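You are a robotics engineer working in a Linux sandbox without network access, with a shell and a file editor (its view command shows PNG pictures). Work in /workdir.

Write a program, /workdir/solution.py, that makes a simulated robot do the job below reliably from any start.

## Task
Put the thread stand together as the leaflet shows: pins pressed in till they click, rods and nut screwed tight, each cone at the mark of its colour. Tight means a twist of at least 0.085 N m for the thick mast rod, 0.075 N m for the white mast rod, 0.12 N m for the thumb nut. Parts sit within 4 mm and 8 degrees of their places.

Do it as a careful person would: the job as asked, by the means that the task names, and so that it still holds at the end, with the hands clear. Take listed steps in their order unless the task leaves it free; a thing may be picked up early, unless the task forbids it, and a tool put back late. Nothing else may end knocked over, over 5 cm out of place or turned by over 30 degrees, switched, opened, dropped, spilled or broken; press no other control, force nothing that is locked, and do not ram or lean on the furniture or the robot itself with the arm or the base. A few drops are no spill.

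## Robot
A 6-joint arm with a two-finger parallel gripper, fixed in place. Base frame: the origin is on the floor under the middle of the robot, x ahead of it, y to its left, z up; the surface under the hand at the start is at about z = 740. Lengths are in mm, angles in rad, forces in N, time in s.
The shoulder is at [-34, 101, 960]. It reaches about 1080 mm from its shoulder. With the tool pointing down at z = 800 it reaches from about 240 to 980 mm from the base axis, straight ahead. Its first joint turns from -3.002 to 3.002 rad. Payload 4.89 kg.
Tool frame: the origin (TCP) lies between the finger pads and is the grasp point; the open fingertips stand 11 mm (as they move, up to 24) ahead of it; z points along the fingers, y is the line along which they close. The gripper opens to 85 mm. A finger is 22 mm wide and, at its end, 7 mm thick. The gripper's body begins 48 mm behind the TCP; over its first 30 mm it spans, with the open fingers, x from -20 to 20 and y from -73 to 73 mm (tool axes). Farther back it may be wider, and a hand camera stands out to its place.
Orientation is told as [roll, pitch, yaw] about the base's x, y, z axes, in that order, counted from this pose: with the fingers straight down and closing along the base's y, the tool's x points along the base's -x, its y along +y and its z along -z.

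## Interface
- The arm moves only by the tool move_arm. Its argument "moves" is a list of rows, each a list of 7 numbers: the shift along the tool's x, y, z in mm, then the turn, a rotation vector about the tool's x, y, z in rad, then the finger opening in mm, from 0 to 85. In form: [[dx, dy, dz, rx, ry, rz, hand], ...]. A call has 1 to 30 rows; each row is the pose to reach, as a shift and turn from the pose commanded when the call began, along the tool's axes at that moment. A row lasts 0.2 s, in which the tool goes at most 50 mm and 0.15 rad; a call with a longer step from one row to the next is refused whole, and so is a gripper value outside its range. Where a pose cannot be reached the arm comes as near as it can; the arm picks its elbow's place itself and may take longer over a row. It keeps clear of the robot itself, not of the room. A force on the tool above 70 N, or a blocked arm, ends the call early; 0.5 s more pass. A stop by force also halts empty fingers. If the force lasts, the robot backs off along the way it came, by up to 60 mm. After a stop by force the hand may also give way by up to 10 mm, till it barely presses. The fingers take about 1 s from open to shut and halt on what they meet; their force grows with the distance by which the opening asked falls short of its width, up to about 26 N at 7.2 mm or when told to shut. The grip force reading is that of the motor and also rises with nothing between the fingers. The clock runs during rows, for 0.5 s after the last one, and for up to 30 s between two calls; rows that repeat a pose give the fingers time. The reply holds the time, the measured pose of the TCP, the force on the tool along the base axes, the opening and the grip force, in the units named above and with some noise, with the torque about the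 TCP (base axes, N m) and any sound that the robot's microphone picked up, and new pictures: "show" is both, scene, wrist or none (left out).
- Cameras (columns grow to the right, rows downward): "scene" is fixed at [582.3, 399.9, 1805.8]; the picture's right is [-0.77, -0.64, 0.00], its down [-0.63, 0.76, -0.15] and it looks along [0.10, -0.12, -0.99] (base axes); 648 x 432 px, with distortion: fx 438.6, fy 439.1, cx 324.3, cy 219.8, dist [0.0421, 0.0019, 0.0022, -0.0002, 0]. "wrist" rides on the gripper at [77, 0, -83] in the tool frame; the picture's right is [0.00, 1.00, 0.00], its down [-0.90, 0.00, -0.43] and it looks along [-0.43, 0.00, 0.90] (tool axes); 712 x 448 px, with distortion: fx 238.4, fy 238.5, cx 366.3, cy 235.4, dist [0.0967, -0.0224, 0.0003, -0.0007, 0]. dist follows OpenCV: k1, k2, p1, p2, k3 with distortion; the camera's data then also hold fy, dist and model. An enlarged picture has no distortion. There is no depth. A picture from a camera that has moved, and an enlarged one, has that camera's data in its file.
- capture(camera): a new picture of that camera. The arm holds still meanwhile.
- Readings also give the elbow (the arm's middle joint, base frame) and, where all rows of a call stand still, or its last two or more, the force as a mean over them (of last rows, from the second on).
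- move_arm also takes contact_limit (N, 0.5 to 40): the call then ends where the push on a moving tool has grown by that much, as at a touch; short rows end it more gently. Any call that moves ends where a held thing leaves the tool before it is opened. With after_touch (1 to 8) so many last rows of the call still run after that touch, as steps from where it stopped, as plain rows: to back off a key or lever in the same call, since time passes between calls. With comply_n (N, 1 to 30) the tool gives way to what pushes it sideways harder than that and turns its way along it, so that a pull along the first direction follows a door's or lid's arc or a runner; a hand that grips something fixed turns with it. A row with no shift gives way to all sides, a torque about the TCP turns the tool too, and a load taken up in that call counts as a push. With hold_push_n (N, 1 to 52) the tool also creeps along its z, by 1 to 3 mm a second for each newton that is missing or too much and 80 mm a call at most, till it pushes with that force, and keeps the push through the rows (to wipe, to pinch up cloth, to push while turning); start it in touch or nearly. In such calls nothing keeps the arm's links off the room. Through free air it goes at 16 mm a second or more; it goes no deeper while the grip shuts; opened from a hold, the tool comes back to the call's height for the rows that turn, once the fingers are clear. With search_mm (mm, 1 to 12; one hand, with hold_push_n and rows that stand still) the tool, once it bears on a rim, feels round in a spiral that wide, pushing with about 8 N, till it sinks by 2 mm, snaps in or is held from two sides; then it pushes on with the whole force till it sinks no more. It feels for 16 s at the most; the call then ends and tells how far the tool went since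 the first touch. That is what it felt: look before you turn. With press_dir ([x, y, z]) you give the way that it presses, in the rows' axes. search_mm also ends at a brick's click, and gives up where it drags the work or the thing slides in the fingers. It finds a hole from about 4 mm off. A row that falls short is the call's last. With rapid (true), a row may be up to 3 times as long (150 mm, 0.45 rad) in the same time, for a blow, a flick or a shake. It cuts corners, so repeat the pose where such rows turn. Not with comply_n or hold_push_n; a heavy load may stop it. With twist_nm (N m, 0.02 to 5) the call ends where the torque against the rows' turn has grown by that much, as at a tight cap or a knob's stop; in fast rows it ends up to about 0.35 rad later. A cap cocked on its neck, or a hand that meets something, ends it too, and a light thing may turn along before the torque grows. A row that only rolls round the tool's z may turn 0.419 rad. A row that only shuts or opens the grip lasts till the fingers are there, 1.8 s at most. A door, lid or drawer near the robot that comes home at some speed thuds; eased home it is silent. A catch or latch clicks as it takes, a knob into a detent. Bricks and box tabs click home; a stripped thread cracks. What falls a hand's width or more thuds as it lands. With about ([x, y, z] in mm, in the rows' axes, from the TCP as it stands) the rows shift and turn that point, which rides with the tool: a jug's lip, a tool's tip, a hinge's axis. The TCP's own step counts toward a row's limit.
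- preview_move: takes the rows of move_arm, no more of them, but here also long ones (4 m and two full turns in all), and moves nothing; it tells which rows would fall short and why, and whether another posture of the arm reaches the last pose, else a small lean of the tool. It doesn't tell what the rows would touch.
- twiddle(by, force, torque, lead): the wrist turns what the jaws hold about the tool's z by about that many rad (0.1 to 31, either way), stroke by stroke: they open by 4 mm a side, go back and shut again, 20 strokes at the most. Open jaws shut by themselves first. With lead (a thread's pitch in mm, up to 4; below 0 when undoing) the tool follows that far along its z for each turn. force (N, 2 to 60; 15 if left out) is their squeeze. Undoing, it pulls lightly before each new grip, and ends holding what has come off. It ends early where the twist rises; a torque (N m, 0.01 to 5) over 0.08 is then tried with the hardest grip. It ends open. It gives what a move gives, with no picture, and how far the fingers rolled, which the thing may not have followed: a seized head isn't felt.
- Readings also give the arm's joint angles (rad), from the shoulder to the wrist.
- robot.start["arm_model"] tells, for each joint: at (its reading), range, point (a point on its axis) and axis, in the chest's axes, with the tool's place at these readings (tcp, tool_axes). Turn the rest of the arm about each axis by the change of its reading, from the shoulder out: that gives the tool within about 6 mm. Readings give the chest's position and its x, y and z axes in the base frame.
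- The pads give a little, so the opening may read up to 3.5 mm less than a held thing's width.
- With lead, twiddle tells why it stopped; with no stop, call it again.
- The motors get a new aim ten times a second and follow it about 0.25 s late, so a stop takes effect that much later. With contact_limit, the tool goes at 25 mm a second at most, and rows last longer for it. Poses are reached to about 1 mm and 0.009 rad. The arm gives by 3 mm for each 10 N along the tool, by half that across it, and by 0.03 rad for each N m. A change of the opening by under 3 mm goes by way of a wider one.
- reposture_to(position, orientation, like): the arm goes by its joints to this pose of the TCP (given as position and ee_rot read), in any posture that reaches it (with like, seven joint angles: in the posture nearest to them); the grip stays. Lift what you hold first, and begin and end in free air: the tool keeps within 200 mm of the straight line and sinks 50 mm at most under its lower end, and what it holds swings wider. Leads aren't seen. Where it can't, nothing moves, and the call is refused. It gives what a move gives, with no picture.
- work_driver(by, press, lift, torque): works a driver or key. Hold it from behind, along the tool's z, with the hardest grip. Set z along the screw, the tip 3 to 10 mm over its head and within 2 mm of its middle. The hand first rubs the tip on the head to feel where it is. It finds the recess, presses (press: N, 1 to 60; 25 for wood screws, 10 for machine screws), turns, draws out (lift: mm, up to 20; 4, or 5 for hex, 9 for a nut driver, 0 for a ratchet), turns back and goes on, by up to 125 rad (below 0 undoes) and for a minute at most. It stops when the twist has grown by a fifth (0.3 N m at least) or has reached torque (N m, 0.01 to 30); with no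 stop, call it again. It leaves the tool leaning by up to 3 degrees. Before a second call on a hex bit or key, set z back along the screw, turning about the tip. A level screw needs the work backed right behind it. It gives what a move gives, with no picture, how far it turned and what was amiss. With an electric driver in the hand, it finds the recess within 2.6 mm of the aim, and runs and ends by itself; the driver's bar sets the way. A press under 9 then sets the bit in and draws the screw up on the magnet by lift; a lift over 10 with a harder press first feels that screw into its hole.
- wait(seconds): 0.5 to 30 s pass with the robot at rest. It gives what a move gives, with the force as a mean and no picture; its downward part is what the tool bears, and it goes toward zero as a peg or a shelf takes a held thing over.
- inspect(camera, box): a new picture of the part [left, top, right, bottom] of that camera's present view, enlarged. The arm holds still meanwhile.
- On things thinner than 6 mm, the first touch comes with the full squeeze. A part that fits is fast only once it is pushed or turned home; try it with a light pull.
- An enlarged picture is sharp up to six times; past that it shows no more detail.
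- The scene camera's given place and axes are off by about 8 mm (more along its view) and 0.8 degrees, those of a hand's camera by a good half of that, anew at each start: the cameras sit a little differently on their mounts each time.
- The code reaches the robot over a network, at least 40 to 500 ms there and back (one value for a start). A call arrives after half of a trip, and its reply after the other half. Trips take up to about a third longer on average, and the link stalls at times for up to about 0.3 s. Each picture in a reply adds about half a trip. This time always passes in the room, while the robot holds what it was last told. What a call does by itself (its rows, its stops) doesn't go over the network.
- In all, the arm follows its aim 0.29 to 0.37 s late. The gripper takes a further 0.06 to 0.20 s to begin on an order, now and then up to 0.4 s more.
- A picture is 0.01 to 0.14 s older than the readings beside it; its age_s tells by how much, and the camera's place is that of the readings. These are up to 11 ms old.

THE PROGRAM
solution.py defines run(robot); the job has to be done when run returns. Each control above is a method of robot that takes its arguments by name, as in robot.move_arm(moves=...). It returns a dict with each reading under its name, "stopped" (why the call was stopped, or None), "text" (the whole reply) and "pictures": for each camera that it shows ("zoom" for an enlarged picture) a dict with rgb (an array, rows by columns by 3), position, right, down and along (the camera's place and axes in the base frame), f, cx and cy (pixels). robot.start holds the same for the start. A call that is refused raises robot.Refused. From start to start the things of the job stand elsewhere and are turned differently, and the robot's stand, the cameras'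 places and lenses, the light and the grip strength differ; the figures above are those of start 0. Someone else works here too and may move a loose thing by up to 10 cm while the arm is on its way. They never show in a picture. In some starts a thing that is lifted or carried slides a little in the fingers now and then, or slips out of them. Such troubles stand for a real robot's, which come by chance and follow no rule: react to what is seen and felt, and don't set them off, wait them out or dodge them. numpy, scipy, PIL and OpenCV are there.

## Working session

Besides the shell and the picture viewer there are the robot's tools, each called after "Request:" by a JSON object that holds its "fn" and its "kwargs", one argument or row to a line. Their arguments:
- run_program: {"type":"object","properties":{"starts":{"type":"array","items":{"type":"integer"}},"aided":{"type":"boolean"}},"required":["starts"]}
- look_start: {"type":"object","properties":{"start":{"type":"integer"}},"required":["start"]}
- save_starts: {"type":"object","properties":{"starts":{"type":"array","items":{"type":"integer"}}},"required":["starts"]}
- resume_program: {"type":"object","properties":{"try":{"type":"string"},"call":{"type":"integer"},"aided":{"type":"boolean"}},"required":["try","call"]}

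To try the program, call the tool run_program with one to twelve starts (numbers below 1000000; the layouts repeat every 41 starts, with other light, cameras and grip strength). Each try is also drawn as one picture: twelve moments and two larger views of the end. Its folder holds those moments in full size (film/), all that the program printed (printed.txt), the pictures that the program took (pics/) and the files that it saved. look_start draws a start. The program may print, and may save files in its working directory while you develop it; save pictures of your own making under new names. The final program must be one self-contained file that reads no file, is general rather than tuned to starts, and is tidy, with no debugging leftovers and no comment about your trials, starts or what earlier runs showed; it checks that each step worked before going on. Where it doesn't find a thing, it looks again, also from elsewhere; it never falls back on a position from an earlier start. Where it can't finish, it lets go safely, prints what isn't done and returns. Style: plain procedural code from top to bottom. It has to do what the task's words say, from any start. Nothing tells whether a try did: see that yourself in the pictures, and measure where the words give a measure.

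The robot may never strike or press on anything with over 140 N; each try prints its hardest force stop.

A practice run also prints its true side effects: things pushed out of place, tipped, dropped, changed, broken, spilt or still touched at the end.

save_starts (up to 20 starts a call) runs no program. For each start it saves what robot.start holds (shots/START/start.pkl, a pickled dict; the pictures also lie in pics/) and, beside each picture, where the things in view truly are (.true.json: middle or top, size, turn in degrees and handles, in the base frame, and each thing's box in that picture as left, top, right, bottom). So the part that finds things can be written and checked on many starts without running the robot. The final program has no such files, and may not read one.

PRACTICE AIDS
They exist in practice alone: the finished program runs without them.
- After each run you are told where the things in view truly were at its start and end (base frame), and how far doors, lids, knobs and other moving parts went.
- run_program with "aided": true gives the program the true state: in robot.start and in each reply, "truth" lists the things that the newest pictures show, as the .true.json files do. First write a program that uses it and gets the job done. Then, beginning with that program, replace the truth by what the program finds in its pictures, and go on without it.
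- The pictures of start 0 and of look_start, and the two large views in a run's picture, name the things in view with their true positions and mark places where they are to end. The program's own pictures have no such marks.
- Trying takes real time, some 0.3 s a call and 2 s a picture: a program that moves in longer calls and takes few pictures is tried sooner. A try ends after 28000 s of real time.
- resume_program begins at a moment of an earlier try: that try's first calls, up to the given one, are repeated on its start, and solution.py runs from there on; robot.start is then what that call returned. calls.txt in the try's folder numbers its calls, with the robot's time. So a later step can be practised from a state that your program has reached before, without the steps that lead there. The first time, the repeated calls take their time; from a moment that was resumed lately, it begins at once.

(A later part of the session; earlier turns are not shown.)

```bash
cd /workdir && cat src/45_find.py src/50_clear.py
```

```text
# ---------------------------------------------------------------- finding things

# Log colours against the wood's: red over green, blue over green, and the tolerance.
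TINTS = {"red": (0.92, 0.2, 0.36), "green": (-0.71, -0.2, 0.3), "blue": (-0.49, 0.85, 0.27), "wood": (0, 0, 0.1),
         "white": (-0.13, 0.2, 0.075), "steel": (-0.13, 0.32, 0.16), "black": (-0.1, 0.3, 0.22)}
SURE_MATCH, TABLE_REACH = 0.5, 620.0


def likeness(view, points, tint):
    """From 0 to 1, how much the picture shows this tint at the points."""
    if view.tones is None:
        view.tones = log_colours(cv2.GaussianBlur(view.rgb, (0, 0), 0.9))
    pixels = project(view, points)
    tones = sample(view.tones, pixels) - view.wood
    alike = np.clip(1.5 - np.linalg.norm(tones[..., :2] - TINTS[tint][:2], axis=-1) / TINTS[tint][2], 0, 1)
    light = tones[..., 2]
    shade = {"black": -0.55 - light, "white": light + 0.45, "steel": light + 1.05}.get(tint, light + 2.2)
    return (alike * np.clip(shade / 0.3, 0, 1) * in_picture(view, pixels)).astype(np.float32)


def best_spots(grid, scores, apart, count):
    peaks = np.flatnonzero((scores == ndimage.maximum_filter(scores, apart)) & (scores > 0.03))
    return grid.reshape(-1, 3)[peaks[np.argsort(-scores.ravel()[peaks])[:count]]]


def ring_kernel(bands, cell):
    """A kernel that adds up the means over rings [inner radius, outer radius, weight]."""
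    radii = np.linalg.norm(level_grid((0, 0, 0), max(band[1] for band in bands), cell), axis=-1)
    masks = [(radii >= inner) & (radii <= outer) for inner, outer, _ in bands]
    return sum(band[2] * mask / mask.sum() for band, mask in zip(bands, masks)).astype(np.float32)


def find_base(view, middle, half, table):
    """The base, found as a white disc with its three colours in their places, or None."""
    grid = level_grid([*middle[:2], table + BASE_HEIGHT], half, 3.0)
    scores = cv2.filter2D(likeness(view, grid, "white"), -1, ring_kernel([(0, 88, 1), (98, 116, -1)], 3.0))
    yaws = np.radians(np.arange(0, 360, 2.0))
    found = []
    for spot in best_spots(grid, scores, 25, 4):
        base = Thing("base", spot - BASE_HEIGHT * UP)
        rim = visible_part(in_base_frame(base, circle_outline(base.shape.rims[0], 3.0)), view, [])
        base.foot += fit_outline(view, rim, base.foot, level_freedoms(25) + [[0, 0, 12, 0, 0, 0]])[0][:3]
        marks = 0
        for colour, third in zip(COLOURS, THIRDS):
            ways = np.stack([heading(yaw + third) for yaw in yaws])
            points = point_on(base, BASE_HEIGHT) + ways[:, None] * np.array([42, 62, 82, 84, 86])[:, None]
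            marks = marks + likeness(view, points, colour).mean(axis=1) / 3
        marks = ndimage.gaussian_filter1d(marks, 1.0, mode="wrap")
        base.axes = turned(yaws[np.argmax(marks)])
        quality = fit_things(view, [base], level_freedoms(5, 0.05) + [[0, 0, 12, 0, 0, 0]])
        found.append((marks.max() + quality, base))
    score, base = max(found, key=lambda pair: pair[0], default=(0, None))
    return base if score > 0.75 else None


def spoke_yaw(view, middle):
    yaws = np.radians(np.arange(0, 120, 2.0))
    ways = np.stack([heading(yaw + third) for yaw in yaws for third in THIRDS])
    points = middle + 6 * UP + ways[:, None] * np.linspace(18, 40, 12)[:, None]
    return yaws[np.argmax(likeness(view, points, "steel").reshape(len(yaws), -1).mean(axis=1))]


def find_standing(view, kind, colour, middle, half, floor):
    """Things of a kind that may stand at this height within a square, each with its match, best first."""
    shape = SHAPES[kind]
    radius = shape.slices[:, 2].max()
    tint, height, bands = {
        "cone": (colour, 45, [(0, 22, 1), (48, 60, -0.5)]),
        "holder": ("black", 18, [(0, 13, 1), (24, 32, -0.7)]),
        "nut": ("black", 11, [(0, 11, 1), (19, 27, -0.7)]),
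        "ring": ("steel", 7, [(0, 11, 0.4), (44, 48, 1), (20, 38, -0.7), (58, 64, -0.7)]),
    }.get(kind, ("steel", shape.slices[0, 1], [(0, radius, 1), (radius + 5, radius + 12, -0.7)]))
    grid = level_grid([*middle[:2], floor + height], half, 2.0)
    scores = cv2.filter2D(likeness(view, grid, tint), -1, ring_kernel(bands, 2.0))
    found = []
    for spot in best_spots(grid, scores, 15, 14 if tint == "black" else 5):
        thing = Thing(kind, spot - height * UP, colour=colour)
        if kind == "ring":
            thing.axes = turned(spoke_yaw(view, thing.foot))
        for reach in (radius * 0.6 + 3, 3.0):
            quality = fit_things(view, [thing], level_freedoms(reach, 0.1 if kind == "ring" else 0))
        found.append((quality, thing))
    return sorted(found, key=lambda pair: -pair[0])


def rack_parts(rack):
    return [Thing(kind, rack.foot + rack.axes @ [offset, 0, RACK_FLOOR]) for offset, kind in RACK_HOLES]


def find_rack(view, middle, half, table, allowed):
    """The pin block, found by the row of steel tops that stand in it, or None."""
    cell, tops = 2.0, {}
    for kind in ("pin", "thick rod", "white rod"):
        _, height, radius, _ = SHAPES[kind].slices[0]
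        grid = level_grid([*middle[:2], table + RACK_FLOOR + height], half, cell)
        kernel = ring_kernel([(0, radius - 1, 1), (radius + 4, radius + 12, -1)], cell)
        tops[kind] = cv2.dilate(np.clip(cv2.filter2D(likeness(view, grid, "steel"), -1, kernel), 0, 0.5), np.ones((3, 3)))
    yaws = np.radians(np.arange(0, 360, 2.0))
    best, best_yaw = np.zeros(grid.shape[:2], np.float32), np.zeros(grid.shape[:2])
    for yaw in yaws:
        row = np.array([np.roll(tops[kind], np.round(-offset / cell * heading(yaw)[1::-1]).astype(int), (0, 1))
                        for offset, kind in RACK_HOLES])
        scores = row.mean(axis=0) + row.min(axis=0)
        best_yaw[scores > best] = yaw
        best = np.maximum(best, scores)
    found = []
    for spot in best_spots(grid, best, 15, 12):
        row, column = np.round((spot - grid[0, 0])[1::-1] / cell).astype(int)
        rack = Thing("rack", [*spot[:2], table], turned(best_yaw[row, column]))
        if allowed(rack.foot):
            found.append((fit_things(view, [rack, *rack_parts(rack)], level_freedoms(5, 0.03)), rack))
    quality, rack = max(found, key=lambda pair: pair[0], default=(0, None))
    return rack if quality > 0.35 else None


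def polygon_sides(grid, mask, shortest):
    """The long sides of a mask's convex hull: start, end and outward normal."""
    hull = cv2.approxPolyDP(cv2.convexHull(cv2.findNonZero(mask.astype(np.uint8))), 2.5, True)[:, 0]
    corners = grid[hull[:, 1], hull[:, 0]]
    for start, end in zip(corners, np.roll(corners, -1, axis=0)):
        if np.linalg.norm(end - start) > shortest:
            normal = heading(bearing(end - start) + np.pi / 2)
            yield start, end, normal * np.sign(normal @ (start - corners.mean(axis=0)))


def map_room(job, view):
    """Note the table's top, its bare spots, and the walls and leaflets as sets of planes."""
    grid = level_grid([*job.base.foot[:2], job.table], 750, 4.0)
    wood = ndimage.binary_opening(likeness(view, grid, "wood") > 0.5, iterations=2)
    patches = ndimage.label(wood)[0]
    wood = patches == np.argmax(np.bincount(patches[wood]))
    inland = ndimage.distance_transform_edt(ndimage.binary_closing(wood, iterations=1)) * 4.0
    job.bare_spots = grid[::4, ::4][inland[::4, ::4] > 45]
    job.barriers, job.table_sides = [], []
    for start, end, normal in polygon_sides(grid, wood, 60):
        beyond = np.linspace(start, end, 20) + 45 * normal
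        seen = in_picture(view, project(view, beyond), 6)
        if seen.mean() > 0.5 and likeness(view, beyond[seen], "white").mean() < 0.3:
            job.table_sides.append([*normal, -normal @ start])
            if np.linalg.norm(end - start) > 250 and normal @ (start - SHOULDER) > 350:
                job.barriers.append(np.array([[*-normal, normal @ start + WALL_GAP]]))
    paper = (likeness(view, grid, "white") > 0.5) & (np.linalg.norm(grid - job.base.foot, axis=-1) > 110)
    sheets, count = ndimage.label(ndimage.binary_opening(ndimage.binary_fill_holes(
        ndimage.binary_closing(paper, iterations=2)), iterations=3))
    for sheet in (sheets == label for label in range(1, count + 1)):
        sides = [(np.linalg.norm(end - start) * normal @ heading(bearing(job.base.foot - (start + end) / 2)),
                  start, end, normal) for start, end, normal in polygon_sides(grid, sheet, 60)
                 if likeness(view, np.linspace(start, end, 20) + 20 * normal, "wood").mean() > 0.5]
        if sheet.sum() > 400 and sides:
            _, start, end, normal = max(sides, key=lambda side: side[0])
            along, face = heading(bearing(end - start)), 0.81 * normal + 0.59 * UP
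            front = grid[sheet & ((grid - start) @ normal > -25)] @ along
            if all(np.dot(side[:3], start + end) / 2 + side[3] < -40 for side in job.table_sides):
                job.barriers.append(np.array([
                    [*face, -face @ start - 4], [*along, -front.max() - 4], [*-along, front.min() - 4],
                    [*normal, -normal @ start], [*UP, -job.table - LEAFLET_HEIGHT]]))


def barrier_gaps(barriers, points):
    """How far the points are from the nearest wall or leaflet, at the least."""
    return np.min([np.full(points.shape[:-1], 1e3)] + [(points @ planes[:, :3].T + planes[:, 3]).max(axis=-1)
                                                       for planes in barriers], axis=0)


def on_table(job, point):
    return (all(np.dot(side[:3], point) + side[3] < 5 for side in job.table_sides)
            and barrier_gaps(job.barriers, np.array([*point[:2], job.table + 1])) > 5)


def overlaps(thing, others):
    return any(gaps_to(other, point_on(thing, thing.shape.height / 2), other.shape.bulk) < 3 for other in others)


def known_things(job, *but):
    return [thing for thing in job.things if thing.place != "unseen" and thing not in but]


def behind_arm(view, pose, points):
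    """Which of the points the arm hides from the scene camera."""
    balls = arm_balls(pose, hand_balls(85))
    sight = (points - view.centre) / np.linalg.norm(points - view.centre, axis=1)[:, None]
    return (np.linalg.norm(np.cross(sight[:, None], balls[:, :3] - view.centre), axis=2) - balls[:, 3]).min(axis=1) < 15


def spot_rack(job, view):
    rack = find_rack(view, job.base.foot, TABLE_REACH, job.table,
                     lambda foot: on_table(job, foot) and np.linalg.norm(foot - job.base.foot) > 105)
    for seen in [rack, *rack_parts(rack)] if rack else []:
        note_sighting(job, seen)


def note_sighting(job, seen):
    for thing in job.things:
        if thing.name == seen.name and thing.place == "unseen":
            thing.foot, thing.axes, thing.place = seen.foot, seen.axes, "loose"
            return


def likely_parts(job, view, middle, half):
    """What a picture of a square of the table may show of the parts whose place is not known, best first."""
    wanted = dict.fromkeys((thing.kind, thing.colour) for thing in job.things
                           if thing.place == "unseen" and thing.kind != "rack")
    racked = [kind for _, kind in RACK_HOLES]
    found = [pair for kind, colour in wanted
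             for pair in find_standing(view, kind, colour, middle, half, job.table + RACK_FLOOR * (kind in racked))]
    for quality, seen in sorted(found, key=lambda pair: -pair[0]):
        if (quality > 0.35 and on_table(job, seen.foot) and not overlaps(seen, known_things(job))
                and any(thing.name == seen.name and thing.place == "unseen" for thing in job.things)):
            yield seen


def spot_from_above(job, view):
    for seen in likely_parts(job, view, job.base.foot, TABLE_REACH):
        if not behind_arm(view, view.arm_pose, seen.foot[None])[0]:
            note_sighting(job, seen)


# ---------------------------------------------------------------- keeping clear

ROOMY, TIGHT, OVER_PARTS = 14.0, 3.0, 104.0
ROOM_TO_SLIDE = 8.0


def moving_balls(job):
    """The balls of the hand and of what it holds, in tool axes."""
    if not job.held:
        return hand_balls(max(job.opening, job.width))
    hull = np.array([radius * heading(angle) + height * UP
                     for bottom, top, bottom_radius, top_radius in job.held.shape.bulk
                     for height, radius in np.linspace((bottom, bottom_radius), (top, top_radius), 3)
                     for angle in np.linspace(0, 2 * np.pi, 4 + int(radius / 3), endpoint=False)])
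    return np.vstack([hand_balls(job.grip_width),
                      np.column_stack([job.grip_foot + hull @ job.grip_axes.T, np.zeros(len(hull))])])


def path_gaps(job, path, balls, things):
    """The least gaps to the table, the barriers and each thing along a path, or None if it is out of reach."""
    poses = [path[-1]]
    for start, end in zip(path, path[1:]):
        count = int(max(np.linalg.norm((end - start)[:3]) / 18, np.linalg.norm((end - start)[3:]) / 0.12)) + 1
        poses += list(np.linspace(start, end, count, endpoint=False))
    if any(arm_links(pose) is None for pose in poses):
        return None
    placed = np.vstack([arm_balls(pose, balls) for pose in poses])
    points, radii = placed[:, :3], placed[:, 3]
    gaps = [(points[:, 2] - radii).min() - job.table, (barrier_gaps(job.barriers, points) - radii).min()]
    for thing in things:
        near = np.linalg.norm(points - thing.foot, axis=1) - radii < 170
        gaps.append((gaps_to(thing, points[near], thing.shape.bulk) - radii[near]).min(initial=1e3))
    return np.array(gaps)


def roomiest(job, options, balls, things):
    """Of pairs of a cost and a path, the path that costs least once narrow gaps are counted in, or None."""
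    best, best_cost = None, np.inf
    for cost, path in sorted(options, key=lambda option: option[0]):
        gaps = path_gaps(job, path, balls, things) if cost < best_cost else None
        if gaps is not None and gaps[0] > 1 and gaps[1:].min() > TIGHT:
            cost += max(0.0, ROOMY - gaps[1:].min())
            if cost < best_cost:
                best, best_cost = path, cost
    return best


def relocated(pose, point):
    """The pose at another point, with the last joint turned no differently."""
    return np.array([*point, pose[3] + natural_yaw(point) - natural_yaw(pose), pose[4]])


def within_reach(pose):
    """The pose, drawn toward the middle of the arm's range as far as that takes."""
    middle = [*(SHOULDER + 550 * heading(bearing(pose[:3] - SHOULDER)))[:2], pose[2]]
    trials = (relocated(pose, point) for point in np.linspace(pose[:3], middle, 80))
    return next((trial for trial in trials if arm_links(trial) is not None), pose)


def lifted(pose, balls, height):
    """The pose, raised till nothing that moves with the hand is lower than the height."""
    lowest = (pose[2] + balls[:, :3] @ tool_axes(pose)[2] - balls[:, 3]).min()
    return within_reach(shifted(pose, max(0.0, height - lowest) * UP))


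def go(job, *waypoints, **options):
    stop = move(job, *waypoints, **options)
    if stop:
        raise Trouble("the hand met something on its way" if "force" in stop else f"the arm stopped: {stop}")


def is_at(job, pose):
    return np.abs((pose - job.pose) * [1, 1, 1, 100, 100]).max() <= 1.0


def go_gently(job, pose):
    """A slow move that ends at a touch, for wherever the hand is down among the things.
    A load that comes off feels like a touch too, so only a touch that bars the way ends it for good."""
    halts = 0
    while not is_at(job, pose):
        start = job.tcp
        if move(job, pose, step=5.0, contact_limit=6):
            halts += 1 if np.linalg.norm(job.tcp - start) < 3 else 0.4
        if halts >= 3:
            raise Trouble("the hand met something on its way")


def travel(job, goal):
    """Rise till the hand passes over the parts, cross over by a clear way and come down at the goal."""
    balls, things = moving_balls(job), known_things(job, job.held)
    ends = [path_gaps(job, [pose], balls, things) for pose in (within_reach(job.pose), goal)]
    if ends[0] is None or ends[1] is None:
        raise Trouble("the place is out of reach")
    spare = ROOM_TO_SLIDE if job.held else 0.0
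    needed = np.minimum(np.minimum(*ends) - 1.5, ROOMY + spare)
    hub = SHOULDER + 520 * heading(bearing(job.base.foot - SHOULDER))
    for extra, share in sorted(((extra, share) for extra in (0, 25, 50, 85, 125, 180) for share in (0, 0.15, 0.4, 1)),
                               key=lambda way: way[0] + 150 * way[1]):
        tops = [lifted(pose, balls, job.table + OVER_PARTS + spare + extra) for pose in (job.pose, goal)]
        vias = [relocated(top, top[:3] + share * (hub - top[:3]) * [1, 1, 0]) for top in tops]
        gaps = path_gaps(job, [within_reach(job.pose), tops[0], *vias, tops[1], goal], balls, things)
        if gaps is not None and (gaps >= needed).all():
            go_gently(job, tops[0])
            for waypoint in (*vias, tops[1]):
                if not is_at(job, waypoint):
                    go(job, waypoint, step=35.0 if job.held else 45.0)
            return go_gently(job, goal)
    raise Trouble("there is no clear way for the arm")


def park(job):
    """Swing the arm, drawn in and high, to where it hides least of the table from the scene camera."""
    view = make_view(job.robot.start["pictures"]["scene"], job.scene_mount)
    middle = unproject(view, view.middle, job.table)[0]
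    spots = level_grid(middle, 450, 45).reshape(-1, 3)
    weights = np.exp(-np.sum((spots - middle) ** 2, axis=1) / 300.0 ** 2)
    poses = [drawn_in_pose(job, bearing(middle - SHOULDER) + angle) for angle in np.arange(-1.8, 1.81, 0.2)]
    swing_to(job, min((pose for pose in poses if arm_links(pose) is not None),
                      key=lambda pose: weights[behind_arm(view, pose, spots)].sum() + 0.1 * abs(pose[3] - job.pose[3])))
    return middle


def drawn_in_pose(job, angle):
    point = [*(SHOULDER + 430 * heading(angle))[:2], job.table + 300]
    return hand_pose(point, natural_yaw(point))


def swing_to(job, point):
    angles = np.linspace(bearing(job.tcp - SHOULDER), bearing(point[:3] - SHOULDER), 8)
    go(job, *(drawn_in_pose(job, angle) for angle in angles))
```

```bash
cd /workdir && cat src/55_look.py src/60_pick.py
```

```text
# ---------------------------------------------------------------- looking

def corners_of(thing, spare=8.0):
    radius = thing.shape.bulk[:, 2].max() + spare
    return [thing.foot + thing.axes @ [x, y, z] for x in (-radius, radius) for y in (-radius, radius)
            for z in (0, thing.shape.height)]


def confirm(job, view, things, freedoms, pivot=None, least=SURE_MATCH):
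    """Correct the things' pose by the picture, if it clearly shows them about there."""
    trials = [copy(thing) for thing in things]
    if fit_things(view, trials, freedoms, known_things(job, *things), pivot) < least:
        return False
    for thing, trial in zip(things, trials):
        thing.foot, thing.axes = trial.foot, trial.axes
    return True


def loose_freedoms(thing, reach):
    return level_freedoms(reach, 0.15 if thing.kind == "ring" else 0.0)


def in_plain_view(job, view, thing):
    line = np.array([[*point_on(thing, share * thing.shape.height), 0, 0, 1] for share in (0.35, 0.7, 1.0)])
    return len(visible_part(line, view, known_things(job, thing))) == 3


def shows_close_up(job, thing):
    """Whether an enlarged picture shows a loose part about where it is thought to be; corrects its place."""
    view = take_hand_picture(job, corners_of(thing))
    return all(confirm(job, view, [thing], loose_freedoms(thing, reach)) for reach in (9, 2))


def refresh(job):
    """Check the loose parts near the hand in a new picture, and search it for those that are missing."""
    view = take_hand_picture(job)
    for thing in job.things:
        if (thing.place == "loose" and thing.kind != "rack" and np.hypot(*(thing.foot - job.tcp)[:2]) < 170
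                and in_plain_view(job, view, thing) and not confirm(job, view, [thing], loose_freedoms(thing, 10))
                and not shows_close_up(job, thing)):
            thing.place = "unseen"
    for seen in likely_parts(job, view, job.tcp, 240):
        if in_plain_view(job, view, seen) and shows_close_up(job, seen):
            note_sighting(job, seen)


def pinpoint(job, thing):
    if thing.place == "unseen" or not shows_close_up(job, thing):
        thing.place = "unseen"
        raise Trouble(f"the {thing.name} is not where it was seen")


def stand_things(job):
    return [thing for thing in job.things if thing.place in ("seated", "done")]


def locate_stand(job):
    """Measure where the base stands, with all that is on it."""
    stand = stand_things(job)
    if confirm(job, take_hand_picture(job, corners_of(job.base, 0), 0), stand, level_freedoms(6, 0.04)):
        return
    seen = find_base(take_hand_picture(job), job.base.foot, 220, job.table)
    if seen is None:
        raise Trouble("the base does not show in the picture")
    turn, pivot = seen.axes @ job.base.axes.T, job.base.foot
    for thing in stand:
        thing.foot, thing.axes = turn @ (thing.foot - pivot) + [*seen.foot[:2], job.table], turn @ thing.axes
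    raise Trouble("the base has been moved")


def fit_held(view, thing, slide):
    """The held part as it fits the picture after about such a slide, and how well; changes count against it."""
    tcp, axes, _ = view.hand
    along, across = thing.axes[:, 2], axes[:, 1]
    ahead = np.cross(along, across)
    height = (tcp + PAD_LEAD * axes[:, 2] - thing.foot) @ along
    pivot, trial = point_on(thing, height), copy(thing)
    trial.foot = thing.foot - (slide or 0) * along
    size = 1.0 if slide is None else 2.5
    passes = [[shift_by(3 * size * ahead), turn_by(0.06 * size * across), shift_by(0.5 * across)]]
    if slide is not None:
        passes.append([shift_by(3 * along), shift_by(3 * ahead), turn_by(0.05 * across), shift_by(0.5 * across)])
    if thing.kind == "ring":
        passes.append([turn_by(0.3 * along), shift_by(ahead), shift_by(0.5 * across)])
    for freedoms in passes:
        quality = fit_things(view, [trial], freedoms, (), pivot, spacing=1.0, sides=False)
    moved = np.abs((point_on(trial, height) - pivot) @ np.column_stack([along, ahead]))
    change = moved @ [0.004, 0.012] + 0.6 * abs(trial.axes[:, 2] @ ahead) + 0.05 * (slide is not None)
    return quality - change, trial


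def measure_grip(job):
    """Correct where the held part sits in the fingers. Returns whether the picture shows it."""
    view = take_hand_picture(job, corners_of(job.held))
    fits = [fit_held(view, job.held, slide) for slide in (None, -10, -5, 0, 5, 10, 15, 20, 25)]
    quality, seen = max(fits, key=lambda fit: fit[0])
    if quality > 0.3:
        job.held.foot, job.held.axes = seen.foot, seen.axes
        note_grip(job)
    return quality > 0.3


def view_from_above(job):
    middle = park(job)
    return take_scene_mosaic(job, [middle + 560 * heading(angle) for angle in np.linspace(0, 2 * np.pi, 25)])


def calibrate_hand_camera(job):
    """Look at the base from several sides; that gives the camera's place on the hand, and the base's."""
    views = []
    for ahead, aside, height, yaw, tilt in ((0, 0, 190, 0, 0), (20, 0, 140, -1.9, 0), (-70, -30, 140, 0, 0.35),
                                            (0, 40, 140, 1.9, 0), (70, 0, 150, 0, -0.35)):
        yaw += natural_yaw(job.base.foot)
        travel(job, within_reach(hand_pose(job.base.foot + turned(yaw) @ [ahead, aside, height], yaw, tilt)))
        if not views:
            whole = take_hand_picture(job)
            whole.wood = job.hand_wood = wood_colour(whole.rgb)
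            seen = find_base(whole, job.base.foot, 220, job.table)
            if seen is None:
                raise Trouble("the hand camera does not show the base")
            job.base.foot, job.base.axes = seen.foot, seen.axes
        views.append(take_hand_picture(job, corners_of(job.base, 0), 0))
    mount, miss = solve_mount(views, job.base)
    if miss > 0.5:
        raise Trouble("the hand camera's views of the base do not agree")
    job.mount, job.table = mount, job.base.foot[2]


def get_bearings(job):
    """Find the base, the walls and the parts, and line both cameras up with the arm."""
    view = view_from_above(job)
    seen = find_base(view, unproject(view, view.middle, job.table)[0], 560, job.table)
    if seen is None:
        raise Trouble("the scene camera does not show the base")
    job.base.foot, job.base.axes, job.base.place = seen.foot.copy(), seen.axes, "done"
    map_room(job, view)
    swing_to(job, seen.foot)
    calibrate_hand_camera(job)
    error = job.base.foot - seen.foot
    job.scene_mount[:3] += error @ view.axes
    view.centre = view.centre + error
    map_room(job, view)
    spot_rack(job, view)
    spot_from_above(job, view)


def search(job, thing):
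    """Look for a part round where it was last, then over the whole table."""
    last = thing.foot.copy()
    for yaw in (0.0, 2.1, -2.1):
        travel(job, within_reach(hand_pose([*last[:2], job.table + 230], natural_yaw(last) + yaw)))
        refresh(job)
        if thing.place == "loose":
            return
    travel(job, drawn_in_pose(job, bearing(job.base.foot - SHOULDER)))
    spot_from_above(job, view_from_above(job))
    swing_to(job, job.base.foot)
    if thing.place != "loose":
        raise Trouble(f"the {thing.name} is nowhere to be seen")


# ---------------------------------------------------------------- picking up and setting down

# Height of the point between the pads, the part's width there, and the opening to come down with.
GRIPS = {"pin": (51, 8, 26), "thick rod": (55, 18, 38), "white rod": (49, 16, 36), "holder": (16, 31, 52),
         "cone": (56, 43.5, 68), "ring": (14, 25.5, 35), "nut": (15, 26.5, 46)}
PAD_LEAD = 12.0
YAWS = np.radians(np.arange(-160, 161, 10))
TILTS = np.arange(-7, 8) * 0.15


def grasp_pose(job, thing, yaw, tilt):
    height, width, _ = GRIPS[thing.kind]
    point = point_on(thing, height)
    if thing.kind == "ring":
        point = point + 6.5 * np.sign(np.cos(3 * (yaw - bearing(thing.axes[:, 0])))) * heading(yaw)
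    tips_below = (fingertip_lead(width) - PAD_LEAD) * np.cos(tilt) + 11 * abs(np.sin(tilt))
    point[2] = max(point[2], job.table + 2 + tips_below)
    return hand_pose(point - PAD_LEAD * tool_axes([0, 0, 0, yaw, tilt])[:, 2], yaw, tilt)


def grasp_cost(thing, pose):
    spoke_in_view = thing.kind == "ring" and np.cos(3 * (pose[3] - bearing(thing.axes[:, 0]))) < 0
    return 12 * abs(pose[4]) + 0.8 * abs(pose[3] - natural_yaw(thing.foot)) + 3 * spoke_in_view


def choose_grasp(job, thing):
    """The pose to look at a part from and the pose to grip it in, as upright and as clear as can be."""
    balls, middle = hand_balls(GRIPS[thing.kind][2]), natural_yaw(thing.foot)
    yaws = bearing(thing.axes[:, 0]) + np.arange(6) * np.pi / 3 if thing.kind == "ring" else middle + YAWS
    over = max(job.table + OVER_PARTS, point_on(thing, thing.shape.height)[2] + 16)
    grasps = [grasp_pose(job, thing, yaw, tilt) for yaw in yaws for tilt in TILTS]
    options = [(grasp_cost(thing, pose), [lifted(pose, balls, over), pose])
               for pose in grasps if arm_links(pose) is not None]
    path = roomiest(job, options, balls, known_things(job, thing))
    if path is None:
        raise Trouble(f"there is no room to grip the {thing.name}")
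    return path


def straddle(job, thing, grasp):
    """Come down till the open fingers are round the part."""
    over = lifted(grasp, moving_balls(job), point_on(thing, thing.shape.height)[2] + 8)
    if move(job, over, grasp, step=5.0, contact_limit=4) and job.tcp[2] > grasp[2] + 3:
        raise Trouble(f"the fingers met something on their way to the {thing.name}")


def pick_up(job, thing):
    _, width, opening = GRIPS[thing.kind]
    if thing.place == "unseen":
        search(job, thing)
    set_fingers(job, opening)
    look, grasp = choose_grasp(job, thing)
    for _ in range(4):
        travel(job, look)
        refresh(job)
        pinpoint(job, thing)
        look, grasp = choose_grasp(job, thing)
        if np.abs((look - job.pose) * [1, 1, 1, 30, 100]).max() < 12:
            break
    near = lifted(grasp, moving_balls(job), point_on(thing, thing.shape.height)[2] + 16)
    if near[2] < job.pose[2] - 20:
        go_gently(job, near)
        pinpoint(job, thing)
    yaw = grasp[3] + (wrap(bearing(thing.axes[:, 0]) - grasp[3], np.pi / 3) if thing.kind == "ring" else 0)
    straddle(job, thing, grasp_pose(job, thing, yaw, grasp[4]))
    set_fingers(job, 0)
    if abs(job.width - width) > 4:
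        set_fingers(job, opening)
        raise Trouble(f"the fingers did not shut on the {thing.name}")
    job.held, job.grip_width, thing.place = thing, job.width, "held"
    note_grip(job)
    go_gently(job, within_reach(shifted(job.pose, 25 * UP)))


def holding_pose(job, foot, yaw):
    """The hand's pose that has the held part upright on this foot."""
    axis = job.grip_axes[:, 2]
    tilt = np.arctan2(-axis[0], -axis[2])
    return np.array([*(foot - tool_axes([0, 0, 0, yaw, tilt]) @ job.grip_foot), yaw, tilt])


def rise_from(job, thing):
    go_gently(job, lifted(job.pose, moving_balls(job), point_on(thing, thing.shape.height)[2] + 20))


def let_go(job, place):
    """Open the fingers just clear of the part and rise till they are above it."""
    thing, job.held = job.held, None
    thing.place = place
    set_fingers(job, job.grip_width + (9 if thing.kind == "ring" else 14))
    rise_from(job, thing)


def put_on_table(job):
    """Stand the held part on a bare spot, from where it can be gripped anew."""
    thing, others, balls = job.held, known_things(job, job.held), moving_balls(job)
    spots = [spot for spot in job.bare_spots if 400 < np.hypot(*(spot - SHOULDER)[:2]) < 850
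             and barrier_gaps(job.barriers, spot) > 110
             and all(gaps_to(other, spot + 5 * UP, other.shape.bulk) > 85 for other in others)]
    spots = sorted(spots, key=lambda spot: np.linalg.norm(spot - thing.foot))[:60:5]
    options = [(rank + abs(yaw), [lifted(pose, balls, job.table + OVER_PARTS), pose])
               for rank, spot in enumerate(spots) for yaw in YAWS[::4]
               for pose in [holding_pose(job, spot + 6 * UP, natural_yaw(spot) + yaw)]]
    path = roomiest(job, options, balls, others)
    if path is None:
        raise Trouble(f"there is no room to put the {thing.name} down")
    travel(job, path[0])
    measure_grip(job)
    spot = np.array([*thing.foot[:2], job.table])
    go_gently(job, holding_pose(job, spot + 15 * UP, job.pose[3]))
    move(job, shifted(job.pose, -40 * UP), step=2.0, contact_limit=2.5)
    thing.foot, thing.axes = np.array([*thing.foot[:2], job.table]), turned(bearing(thing.axes[:, 0]))
    let_go(job, "loose")
```

```bash
cd /workdir && cat src/70_fit.py src/90_main.py dev/trace.py
```

```text
# ---------------------------------------------------------------- fitting the parts

# Heights of a part's foot over the foot of its support: where they first meet, where it rests when
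# lowered, and where it ends.
SEATS = {"thick rod": (28, 23, 16), "pin": (16, 13, 5), "holder": (70, 11, 11), "cone": (70, 11.5, 11.5),
         "white rod": (97, 92.5, 85), "ring": (96, 76, 76), "nut": (96, 94, 88)}
# The least twist that counts as tight, and the twist aimed for.
TWISTS = {"thick rod": (0.085, 0.19), "white rod": (0.075, 0.18), "nut": (0.12, 0.25)}
# Where to feel for the hole, ahead of and beside the place seen.
NUDGES = 1.5 * np.array([(0, 0), (1, 0), (-1, 0), (0, 1), (0, -1), (0, 0), (2, 0), (-2, 0), (1, 1), (-1, -1),
                         (-1, 1), (1, -1), (3, 0), (-3, 0), (0, 0)])
ARM_GIVE = np.array([0.15, 0.15, 0.3])
HOVER = 50.0


def seat_point(step, height):
    return step.support.foot + step.support.axes @ [*step.offset[:2], height]


def spoke_error(job, ring):
    """How far the ring has to turn for its spokes to pass between the cones."""
    return wrap(bearing(job.base.axes[:, 0]) + np.pi / 3 - bearing(ring.axes[:, 0]), 2 * np.pi / 3)


def choose_seating(job, step):
    """The poses over the part's place and in it, or None where the hand has no room there."""
    rim, _, end = SEATS[step.kind]
    middle = natural_yaw(step.support.foot) + (1.2 if step.kind in TWISTS else 0.0)
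    yaws = natural_yaw(step.support.foot) + YAWS
    if step.kind == "ring":
        yaws = middle + wrap(job.pose[3] + spoke_error(job, job.held) + THIRDS - middle)
    options = [(0.8 * abs(yaw - middle),
                [holding_pose(job, seat_point(step, height), yaw) for height in (rim + HOVER, end)]) for yaw in yaws]
    return roomiest(job, options, hand_balls(job.grip_width + 14), known_things(job, job.held, job.base, step.support))


def locate_rim(job, step):
    """Where the held part's foot has to meet its support, as the hand camera sees it from here."""
    rim = SEATS[step.kind][0]
    if step.support is job.base:
        return seat_point(step, rim)
    support = copy(step.support)
    quality = fit_things(take_hand_picture(job, corners_of(support, 3)), [support],
                         level_freedoms(3.5)[:2] + lean_freedoms(0.015), known_things(job, step.support),
                         seat_point(step, rim), spacing=1.0)
    return point_on(support if quality > SURE_MATCH else step.support, rim)


def give_way(job, directions=(1, 1, 1)):
    """Take the load off the held part by yielding to the force on it."""
    shift = mean_force(job) * ARM_GIVE * directions
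    if np.linalg.norm(shift) > 0.3:
        go(job, shifted(job.pose, shift), step=1.0)


def touch_down(job, point, yaw, reach):
    """Lower the held part's foot on a point, and at most so far past it. Returns how far past it is then."""
    over = holding_pose(job, point + 4 * UP, yaw)
    if job.pose[2] < over[2] + 10:
        go(job, np.array([*job.pose[:2], max(over[2], job.pose[2] + 3), *job.pose[3:]]), step=4.0)
        over[2] = job.pose[2]
        go(job, over, step=4.0)
    elif move(job, over, step=5.0, contact_limit=4):
        return point[2] - job.held.foot[2]
    move(job, holding_pose(job, point - reach * UP, yaw), step=1.0, contact_limit=3)
    return point[2] - job.held.foot[2]


def slide_down(job, step):
    """Lower the held part along its support till it rests. Returns whether that is where it belongs."""
    rest = seat_point(step, SEATS[step.kind][1])[2]
    for _ in range(10):
        give_way(job, (1, 1, 0))
        start = job.tcp[2]
        if not move(job, shifted(job.pose, (rest - 1.5 - job.held.foot[2]) * UP), step=2.0, contact_limit=6):
            break
        if start - job.tcp[2] < 0.8 and job.held.foot[2] < rest + 4:
            break
    give_way(job)
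    return job.held.foot[2] < rest + 8


def holds_against_pull(job):
    """Whether the held part stays where it is when it is pulled lightly."""
    give_way(job)
    start = job.pose
    for height in (1.5, 2.5, 3.5, 4.5):
        go(job, shifted(start, height * UP), step=1.0, settle=3)
        if job.reply["mean force"][2] < -4.5:
            go(job, start, step=1.0)
            return True
    return False


def press_held_pin(job, step):
    """Press the pin in by the grip on it. Returns whether it holds."""
    give_way(job, (1, 1, 0))
    job.sounds = ""
    travel_left = job.held.foot[2] - seat_point(step, SEATS["pin"][2])[2]
    go(job, shifted(job.pose, -(travel_left + 5) * UP), step=0.8, settle=3)
    holds = holds_against_pull(job)
    step.fast = holds and "snap" in job.sounds
    return holds


def press_with_fingertips(job, step):
    """Press a pin that stands in its socket till it is home."""
    set_fingers(job, 0)
    home = seat_point(step, SEATS["pin"][2] + step.part.shape.height) + fingertip_lead(0) * UP
    options = [(abs(yaw), [hand_pose(home + height * UP, natural_yaw(home) + yaw) for height in (40, 0)]) for yaw in YAWS]
    path = roomiest(job, options, hand_balls(0), known_things(job, step.part))
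    if path is None:
        raise Trouble("there is no room to press the pin")
    travel(job, path[0])
    move(job, shifted(path[1], -9 * UP), step=1.5, contact_limit=22)
    left = job.tcp[2] - home[2]
    go_gently(job, path[0])
    if abs(left) > 2:
        raise Trouble("the pin does not go home")


def start_thread(job, step):
    """Give the held part its first half turn on the stud. Returns whether the thread has caught."""
    others = [thing for thing in known_things(job, job.held, job.base, step.support) if thing.kind != "ring"]
    for _ in range(4):
        give_way(job, (1, 1, 0))
        foot = job.pose[:3] + tool_axes(job.pose) @ job.grip_foot
        stroke = [holding_pose(job, foot - 0.3 * angle * UP, job.pose[3] - angle) for angle in (0.3, 0.6, 0.9)]
        gaps = path_gaps(job, [job.pose, *stroke], hand_balls(job.grip_width + 14), others)
        if gaps is None or gaps.min() < 2 * TIGHT:
            break
        go(job, *stroke, step=8.0)
    return holds_against_pull(job)


def feel_into_place(job, step):
    """Lower the held part where its place was seen, then round about, till it goes in. Returns whether it did."""
    rim, rest, _ = SEATS[step.kind]
    point = locate_rim(job, step)
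    yaw = job.pose[3] + (spoke_error(job, job.held) if step.kind == "ring" else 0.0)
    finish = press_held_pin if step.kind == "pin" else start_thread if step.kind in TWISTS else slide_down
    lead_in = min(rim - rest, 12)
    level = 0.0
    for nudge in NUDGES:
        depth = touch_down(job, point + turned(yaw) @ [*nudge, 0] - level * UP, yaw, lead_in + 5) + level
        if depth - level > 0.5 * lead_in and finish(job, step):
            return True
        level = min(level, depth)
    job.grip_foot += level * job.grip_axes[:, 2]
    return False


def seat_part(job, step):
    """Bring the held part to its place on the stand and leave it there."""
    thing = job.held
    rim, rest, end = SEATS[step.kind]
    for _ in range(3):
        path = choose_seating(job, step)
        if path is None or (step.kind in TWISTS and abs(path[0][4]) > 0.25):
            break
        travel(job, path[0])
        locate_stand(job)
        if measure_grip(job) and feel_into_place(job, step):
            thing.foot = seat_point(step, end if step.fast else rest)
            thing.axes = turned(bearing(thing.axes[:, 0]))
            return let_go(job, "seated")
        go_gently(job, shifted(job.pose, (seat_point(step, rim + HOVER) - thing.foot)[2] * UP))
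    put_on_table(job)
    raise Trouble(f"the {thing.name} has to be gripped anew")


def mean_twist(job, readings):
    twists = []
    for _ in range(readings):
        mean_force(job, 0.5)
        twists.append(job.reply["ft_torque"][2])
    return np.mean(twists)


def come_over(job, thing, yaw):
    """Put the open fingers round a part that is on the stand, centred on it."""
    height, _, opening = GRIPS[thing.kind]
    set_fingers(job, opening)
    pose = hand_pose(point_on(thing, height + PAD_LEAD), yaw)
    travel(job, lifted(pose, moving_balls(job), height_span(thing)[1] + 16))
    confirm(job, take_hand_picture(job, corners_of(thing)), [thing], level_freedoms(4))
    straddle(job, thing, hand_pose(point_on(thing, height + PAD_LEAD), yaw))


def screw_tight(job, step):
    """Run the part down its thread, then turn on in small steps till the measured twist is enough."""
    thing, (least, target) = step.part, TWISTS[step.kind]
    come_over(job, thing, natural_yaw(thing.foot) + 1.2)
    for _ in range(6):
        note_reply(job, job.robot.twiddle(by=25, force=25, torque=0.08, lead=1.0))
        adopt_measured_pose(job)
        job.opening = job.width
        if job.reply["stopped"]:
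            break
    thing.foot = np.array([*thing.foot[:2], seat_point(step, SEATS[step.kind][2])[2]])
    set_fingers(job, GRIPS[thing.kind][2])
    pose = hand_pose(point_on(thing, GRIPS[thing.kind][0] + PAD_LEAD), natural_yaw(thing.foot) + 1.0)
    go(job, pose, step=8.0)
    slack = mean_twist(job, 8)
    set_fingers(job, 0)
    twist, start = 0.0, job.pose[3]
    while twist < target and start - job.pose[3] < 2.0:
        go(job, job.pose - [0, 0, 0, np.clip((target - twist) * 0.6, 0.02, 0.07), 0], step=8.0)
        twist = job.reply["ft_torque"][2] - slack
        if twist > target - 0.06:
            twist = mean_twist(job, 6) - slack
    set_fingers(job, GRIPS[thing.kind][2])
    rise_from(job, thing)
    if twist < least + 0.04:
        raise Trouble(f"the {thing.name} does not get tight")


def check_seated(job, step):
    """Make sure, in a picture, that the part sits in its place."""
    thing = step.part
    seat = thing.foot = seat_point(step, SEATS[step.kind][2])
    view = take_hand_picture(job, corners_of(thing))
    freedoms = lean_freedoms(0.1) if step.kind == "pin" else loose_freedoms(thing, 4)
    if not confirm(job, view, [thing], freedoms) or np.linalg.norm(thing.foot - seat) > 3.5:
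        raise Trouble(f"the {thing.name} does not show in its place")


def do_step(job, step):
    if step.part is None:
        choices = [thing for thing in job.things if thing.name == step.name and thing.place in ("loose", "unseen")]
        step.part = min(choices, key=lambda thing: (thing.place == "unseen", np.linalg.norm(thing.foot - SHOULDER)))
    if step.part.place in ("loose", "unseen"):
        pick_up(job, step.part)
    if step.part.place == "held":
        seat_part(job, step)
    if not step.fast and step.kind == "pin":
        press_with_fingertips(job, step)
    elif not step.fast and step.kind in TWISTS:
        screw_tight(job, step)
    step.fast = True
    check_seated(job, step)
    step.part.place = "done"


# ---------------------------------------------------------------- the job

def leaflet_steps():
    """The steps in their order. Each part goes on the part of an earlier step, or on the base."""
    def step(kind, after=None, colour=None, offset=np.zeros(3)):
        return SimpleNamespace(kind=kind, colour=colour, name=f"{colour} {kind}" if colour else kind,
                               after=after, offset=offset, support=None, part=None, fast=False)
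    thick_rod = step("thick rod")
    pins = [step("pin", offset=SOCKET_RADIUS * heading(angle)) for angle in THIRDS]
    white_rod = step("white rod", thick_rod)
    return [thick_rod, *pins, *(step("holder", pin) for pin in pins),
            *(step("cone", pin, colour) for pin, colour in zip(pins, COLOURS)),
            white_rod, step("ring", white_rod), step("nut", white_rod)]


def start_job(robot, steps):
    job = SimpleNamespace(robot=robot, sounds="", opening=85.0, held=None, table=TABLE_HEIGHT, barriers=[],
                          mount=np.zeros(6), scene_mount=np.zeros(6), hand_wood=None)
    note_reply(job, robot.start)
    adopt_measured_pose(job)
    job.trust = 12
    job.hand_picture, job.hand_picture_tcp, job.hand_picture_axes = robot.start["pictures"]["wrist"], job.tcp, job.axes
    job.things = [Thing(kind, job.tcp, colour=colour, place="unseen") for kind, colour in
                  [("base", None), ("rack", None), *((step.kind, step.colour) for step in steps)]]
    job.base = job.things[0]
    return job


def persist(job, tries, action, *arguments):
    """Do an action, and begin it anew from what is then seen if it does not work out."""
    for remaining in reversed(range(tries)):
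        try:
            return action(job, *arguments)
        except Trouble as trouble:
            if not remaining:
                raise
            print(f"Trying again: {trouble}.")


def run(robot):
    steps = leaflet_steps()
    job = start_job(robot, steps)
    try:
        persist(job, 3, get_bearings)
        for step in steps:
            step.support = step.after.part if step.after else job.base
            persist(job, 4, do_step, step)
        print("The thread stand is assembled.")
    except Trouble as trouble:
        undone = [step.name for step in steps if step.part is None or step.part.place != "done"]
        print(f"Stopped: {trouble}. Not done: {', '.join(undone)}.")
    travel(job, drawn_in_pose(job, bearing(job.base.foot - SHOULDER)))


# ======== development tracing
import time as _time, pickle as _pickle, traceback as _tb
np.set_printoptions(precision=1, suppress=True, linewidth=200)
_LOG=open('trace.txt','w'); _S={'n':0,'depth':0,'truth':None,'job':None,'pic':0}
def _log(*a):
    _LOG.write(f"[{_S['n']}] "+'  '*_S['depth']+' '.join(str(x) for x in a)+'\n'); _LOG.flush()
_KIND={'thread stand base':'base','cone holder':'holder','thread guide ring':'ring','spool pin':'pin','thick mast rod':'thick rod','white mast rod':'white rod','thumb nut':'nut','pin block':'rack'}
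def _name(t): return _KIND.get(t['name'],t['name'].replace('thread ',''))
def _true(th):
    if not _S['truth']: return ''
    mid=point_on(th,th.shape.height/2)
    c=[(np.linalg.norm(np.array(t['centre'])-mid),i) for i,t in enumerate(_S['truth']) if _name(t)==th.name]
    if not c: return 'true:-'
    t=_S['truth'][min(c)[1]]
    return f"true-est={np.array(t['centre'])-mid} ttilt={t.get('tilt')} tyaw={t.get('yaw')}"
def _fmt(x):
    if isinstance(x,Thing): return f"<{x.name} {x.place} {x.foot} lean{np.degrees(np.arccos(np.clip(x.axes[2,2],-1,1))):.1f}>"
    if isinstance(x,np.ndarray) and x.shape==(5,): return f"{x[:3]}/{x[3]:.2f}/{x[4]:.2f}"
    if isinstance(x,(list,tuple)): return '['+' '.join(_fmt(y) for y in x[:4])+']'
    if isinstance(x,SimpleNamespace): return getattr(x,'name','')
    if isinstance(x,float): return f"{x:.3f}"
    return str(x)[:60]
class _Robot:
    def __init__(s,r): s.r=r; s.start=r.start; s.Refused=r.Refused
    def __getattr__(s,k):
        f=getattr(s.r,k)
        def g(**kw):
            _S['n']+=1; r=f(**kw)
            if r.get('pictures'):
                _S['pic']+=1
                if 'truth' in r: _S['truth']=r['truth']
            else:
                std=('time_s','position','ee_rot','wrist_force','ft_torque','gripper_width','grasp_force','joint angles','elbow','chest','joints allow','stopped','mean force')
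                extra=[l[:110] for l in r['text'].split('\n') if not l.startswith(std)]
                o={a:b for a,b in kw.items() if a!='moves'}
                _log(f". {k[:4]} {len(kw.get('moves',[]))} {o or ''} t={r['time_s']} p={r['position']} F={r.get('mean force',r['wrist_force'])} Tz={r['ft_torque'][2]} w={r['gripper_width']} {str(r['stopped'] or '')[:110]} {extra or ''}")
            return r
        return g
def _wrap(name):
    f=globals()[name]
    def g(*a,**k):
        _log('>',name,*[_fmt(x) for x in a[1:]]); _S['depth']+=1; t=_time.time()
        try: r=f(*a,**k)
        except Trouble as e:
            _S['depth']-=1; _log('!',name,e)
            if 'slipped out' in str(e) and not hasattr(e,'seen'):
                e.seen=1; job=a[0]; job.robot.wait(seconds=3); job.robot.capture(camera='wrist'); w=_S['truth'] or []; job.robot.capture(camera='scene')
                _log('DROP',str(e),'tcp',job.tcp,'base',job.base.foot,{(t['name'],*t['centre'],t.get('tilt')) for t in w+(_S['truth'] or []) if _name(t) in str(e)})
            raise
        _S['depth']-=1
        if r is not None or _time.time()-t>20: _log('<',name,_fmt(r),f"{_time.time()-t:.0f}s")
        return r
    globals()[name]=g
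for _n in 'get_bearings calibrate_hand_camera search refresh travel choose_grasp pick_up let_go put_on_table choose_seating touch_down slide_down feel_into_place holds_against_pull press_held_pin start_thread come_over screw_tight seat_part check_seated do_step locate_stand mean_twist press_with_fingertips find_lying'.split():
    if _n in globals(): _wrap(_n)
_confirm,_fit_things,_note_sighting=confirm,fit_things,note_sighting
def fit_things(*a,**k):
    q=_fit_things(*a,**k); _S['q']=q; return q
def confirm(job,view,things,*a,**k):
    f0=things[0].foot.copy(); ok=_confirm(job,view,things,*a,**k)
    _log('confirm' if ok else 'UNCONFIRMED','pic',_S['pic'],_fmt(things[0]),f"q={_S['q']:.2f} moved={things[0].foot-f0}",_true(things[0]))
    return ok
def note_sighting(job,seen):
    if any(t.name==seen.name and t.place=='unseen' for t in job.things): _log('SIGHTED',_fmt(seen),_true(seen))
    _note_sighting(job,seen)
_measure_grip,_fit_held,_locate_rim=measure_grip,fit_held,locate_rim
def fit_held(view,thing,slide):
    r=_fit_held(view,thing,slide)
    if slide is None: _S['view']=view; _S['fits']=[]
    _S['fits'].append(round(r[0],2)); return r
def measure_grip(job):
    th=job.held; before=copy(th); ok=_measure_grip(job); view=_S['view']
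    c=sorted([t for t in _S['truth'] or [] if _name(t)==th.name],key=lambda t:np.linalg.norm(np.array(t['centre'])-middle_of(th)))
    _log('INHAND' if ok else 'INHAND-UNSEEN','pic',_S['pic'],th.name,'q0',_S['fits'][0],'q',max(_S['fits']),'moved',(middle_of(th)-middle_of(before))@job.axes,'lean %.1f'%np.degrees(np.arccos(min(1,th.axes[2,2]))),
         *(('true-est',(np.array(c[0]['centre'])-middle_of(th))@job.axes,'tilt',c[0]['tilt']) if c else ()))
    _pickle.dump(dict(pic=view.given,whole={'f':view.native_focal},mount=job.mount,hand=view.hand,thing=vars(before),truth=c[:1],others=[vars(t) for t in known_things(job,th)]),open(f"grip{_S['pic']:03d}.pkl",'wb'))
    return ok
def locate_rim(job,step):
    p=_locate_rim(job,step)
    if step.support is not job.base: _log('RIM pic',_S['pic'],f"q={_S['q']:.2f}",'seen-model',p-seat_point(step,SEATS[step.kind][0]),'model',_true(step.support))
    return p
_run=run
def run(robot):
    try: _run(_Robot(robot))
    except Exception: _log(_tb.format_exc()); raise
```

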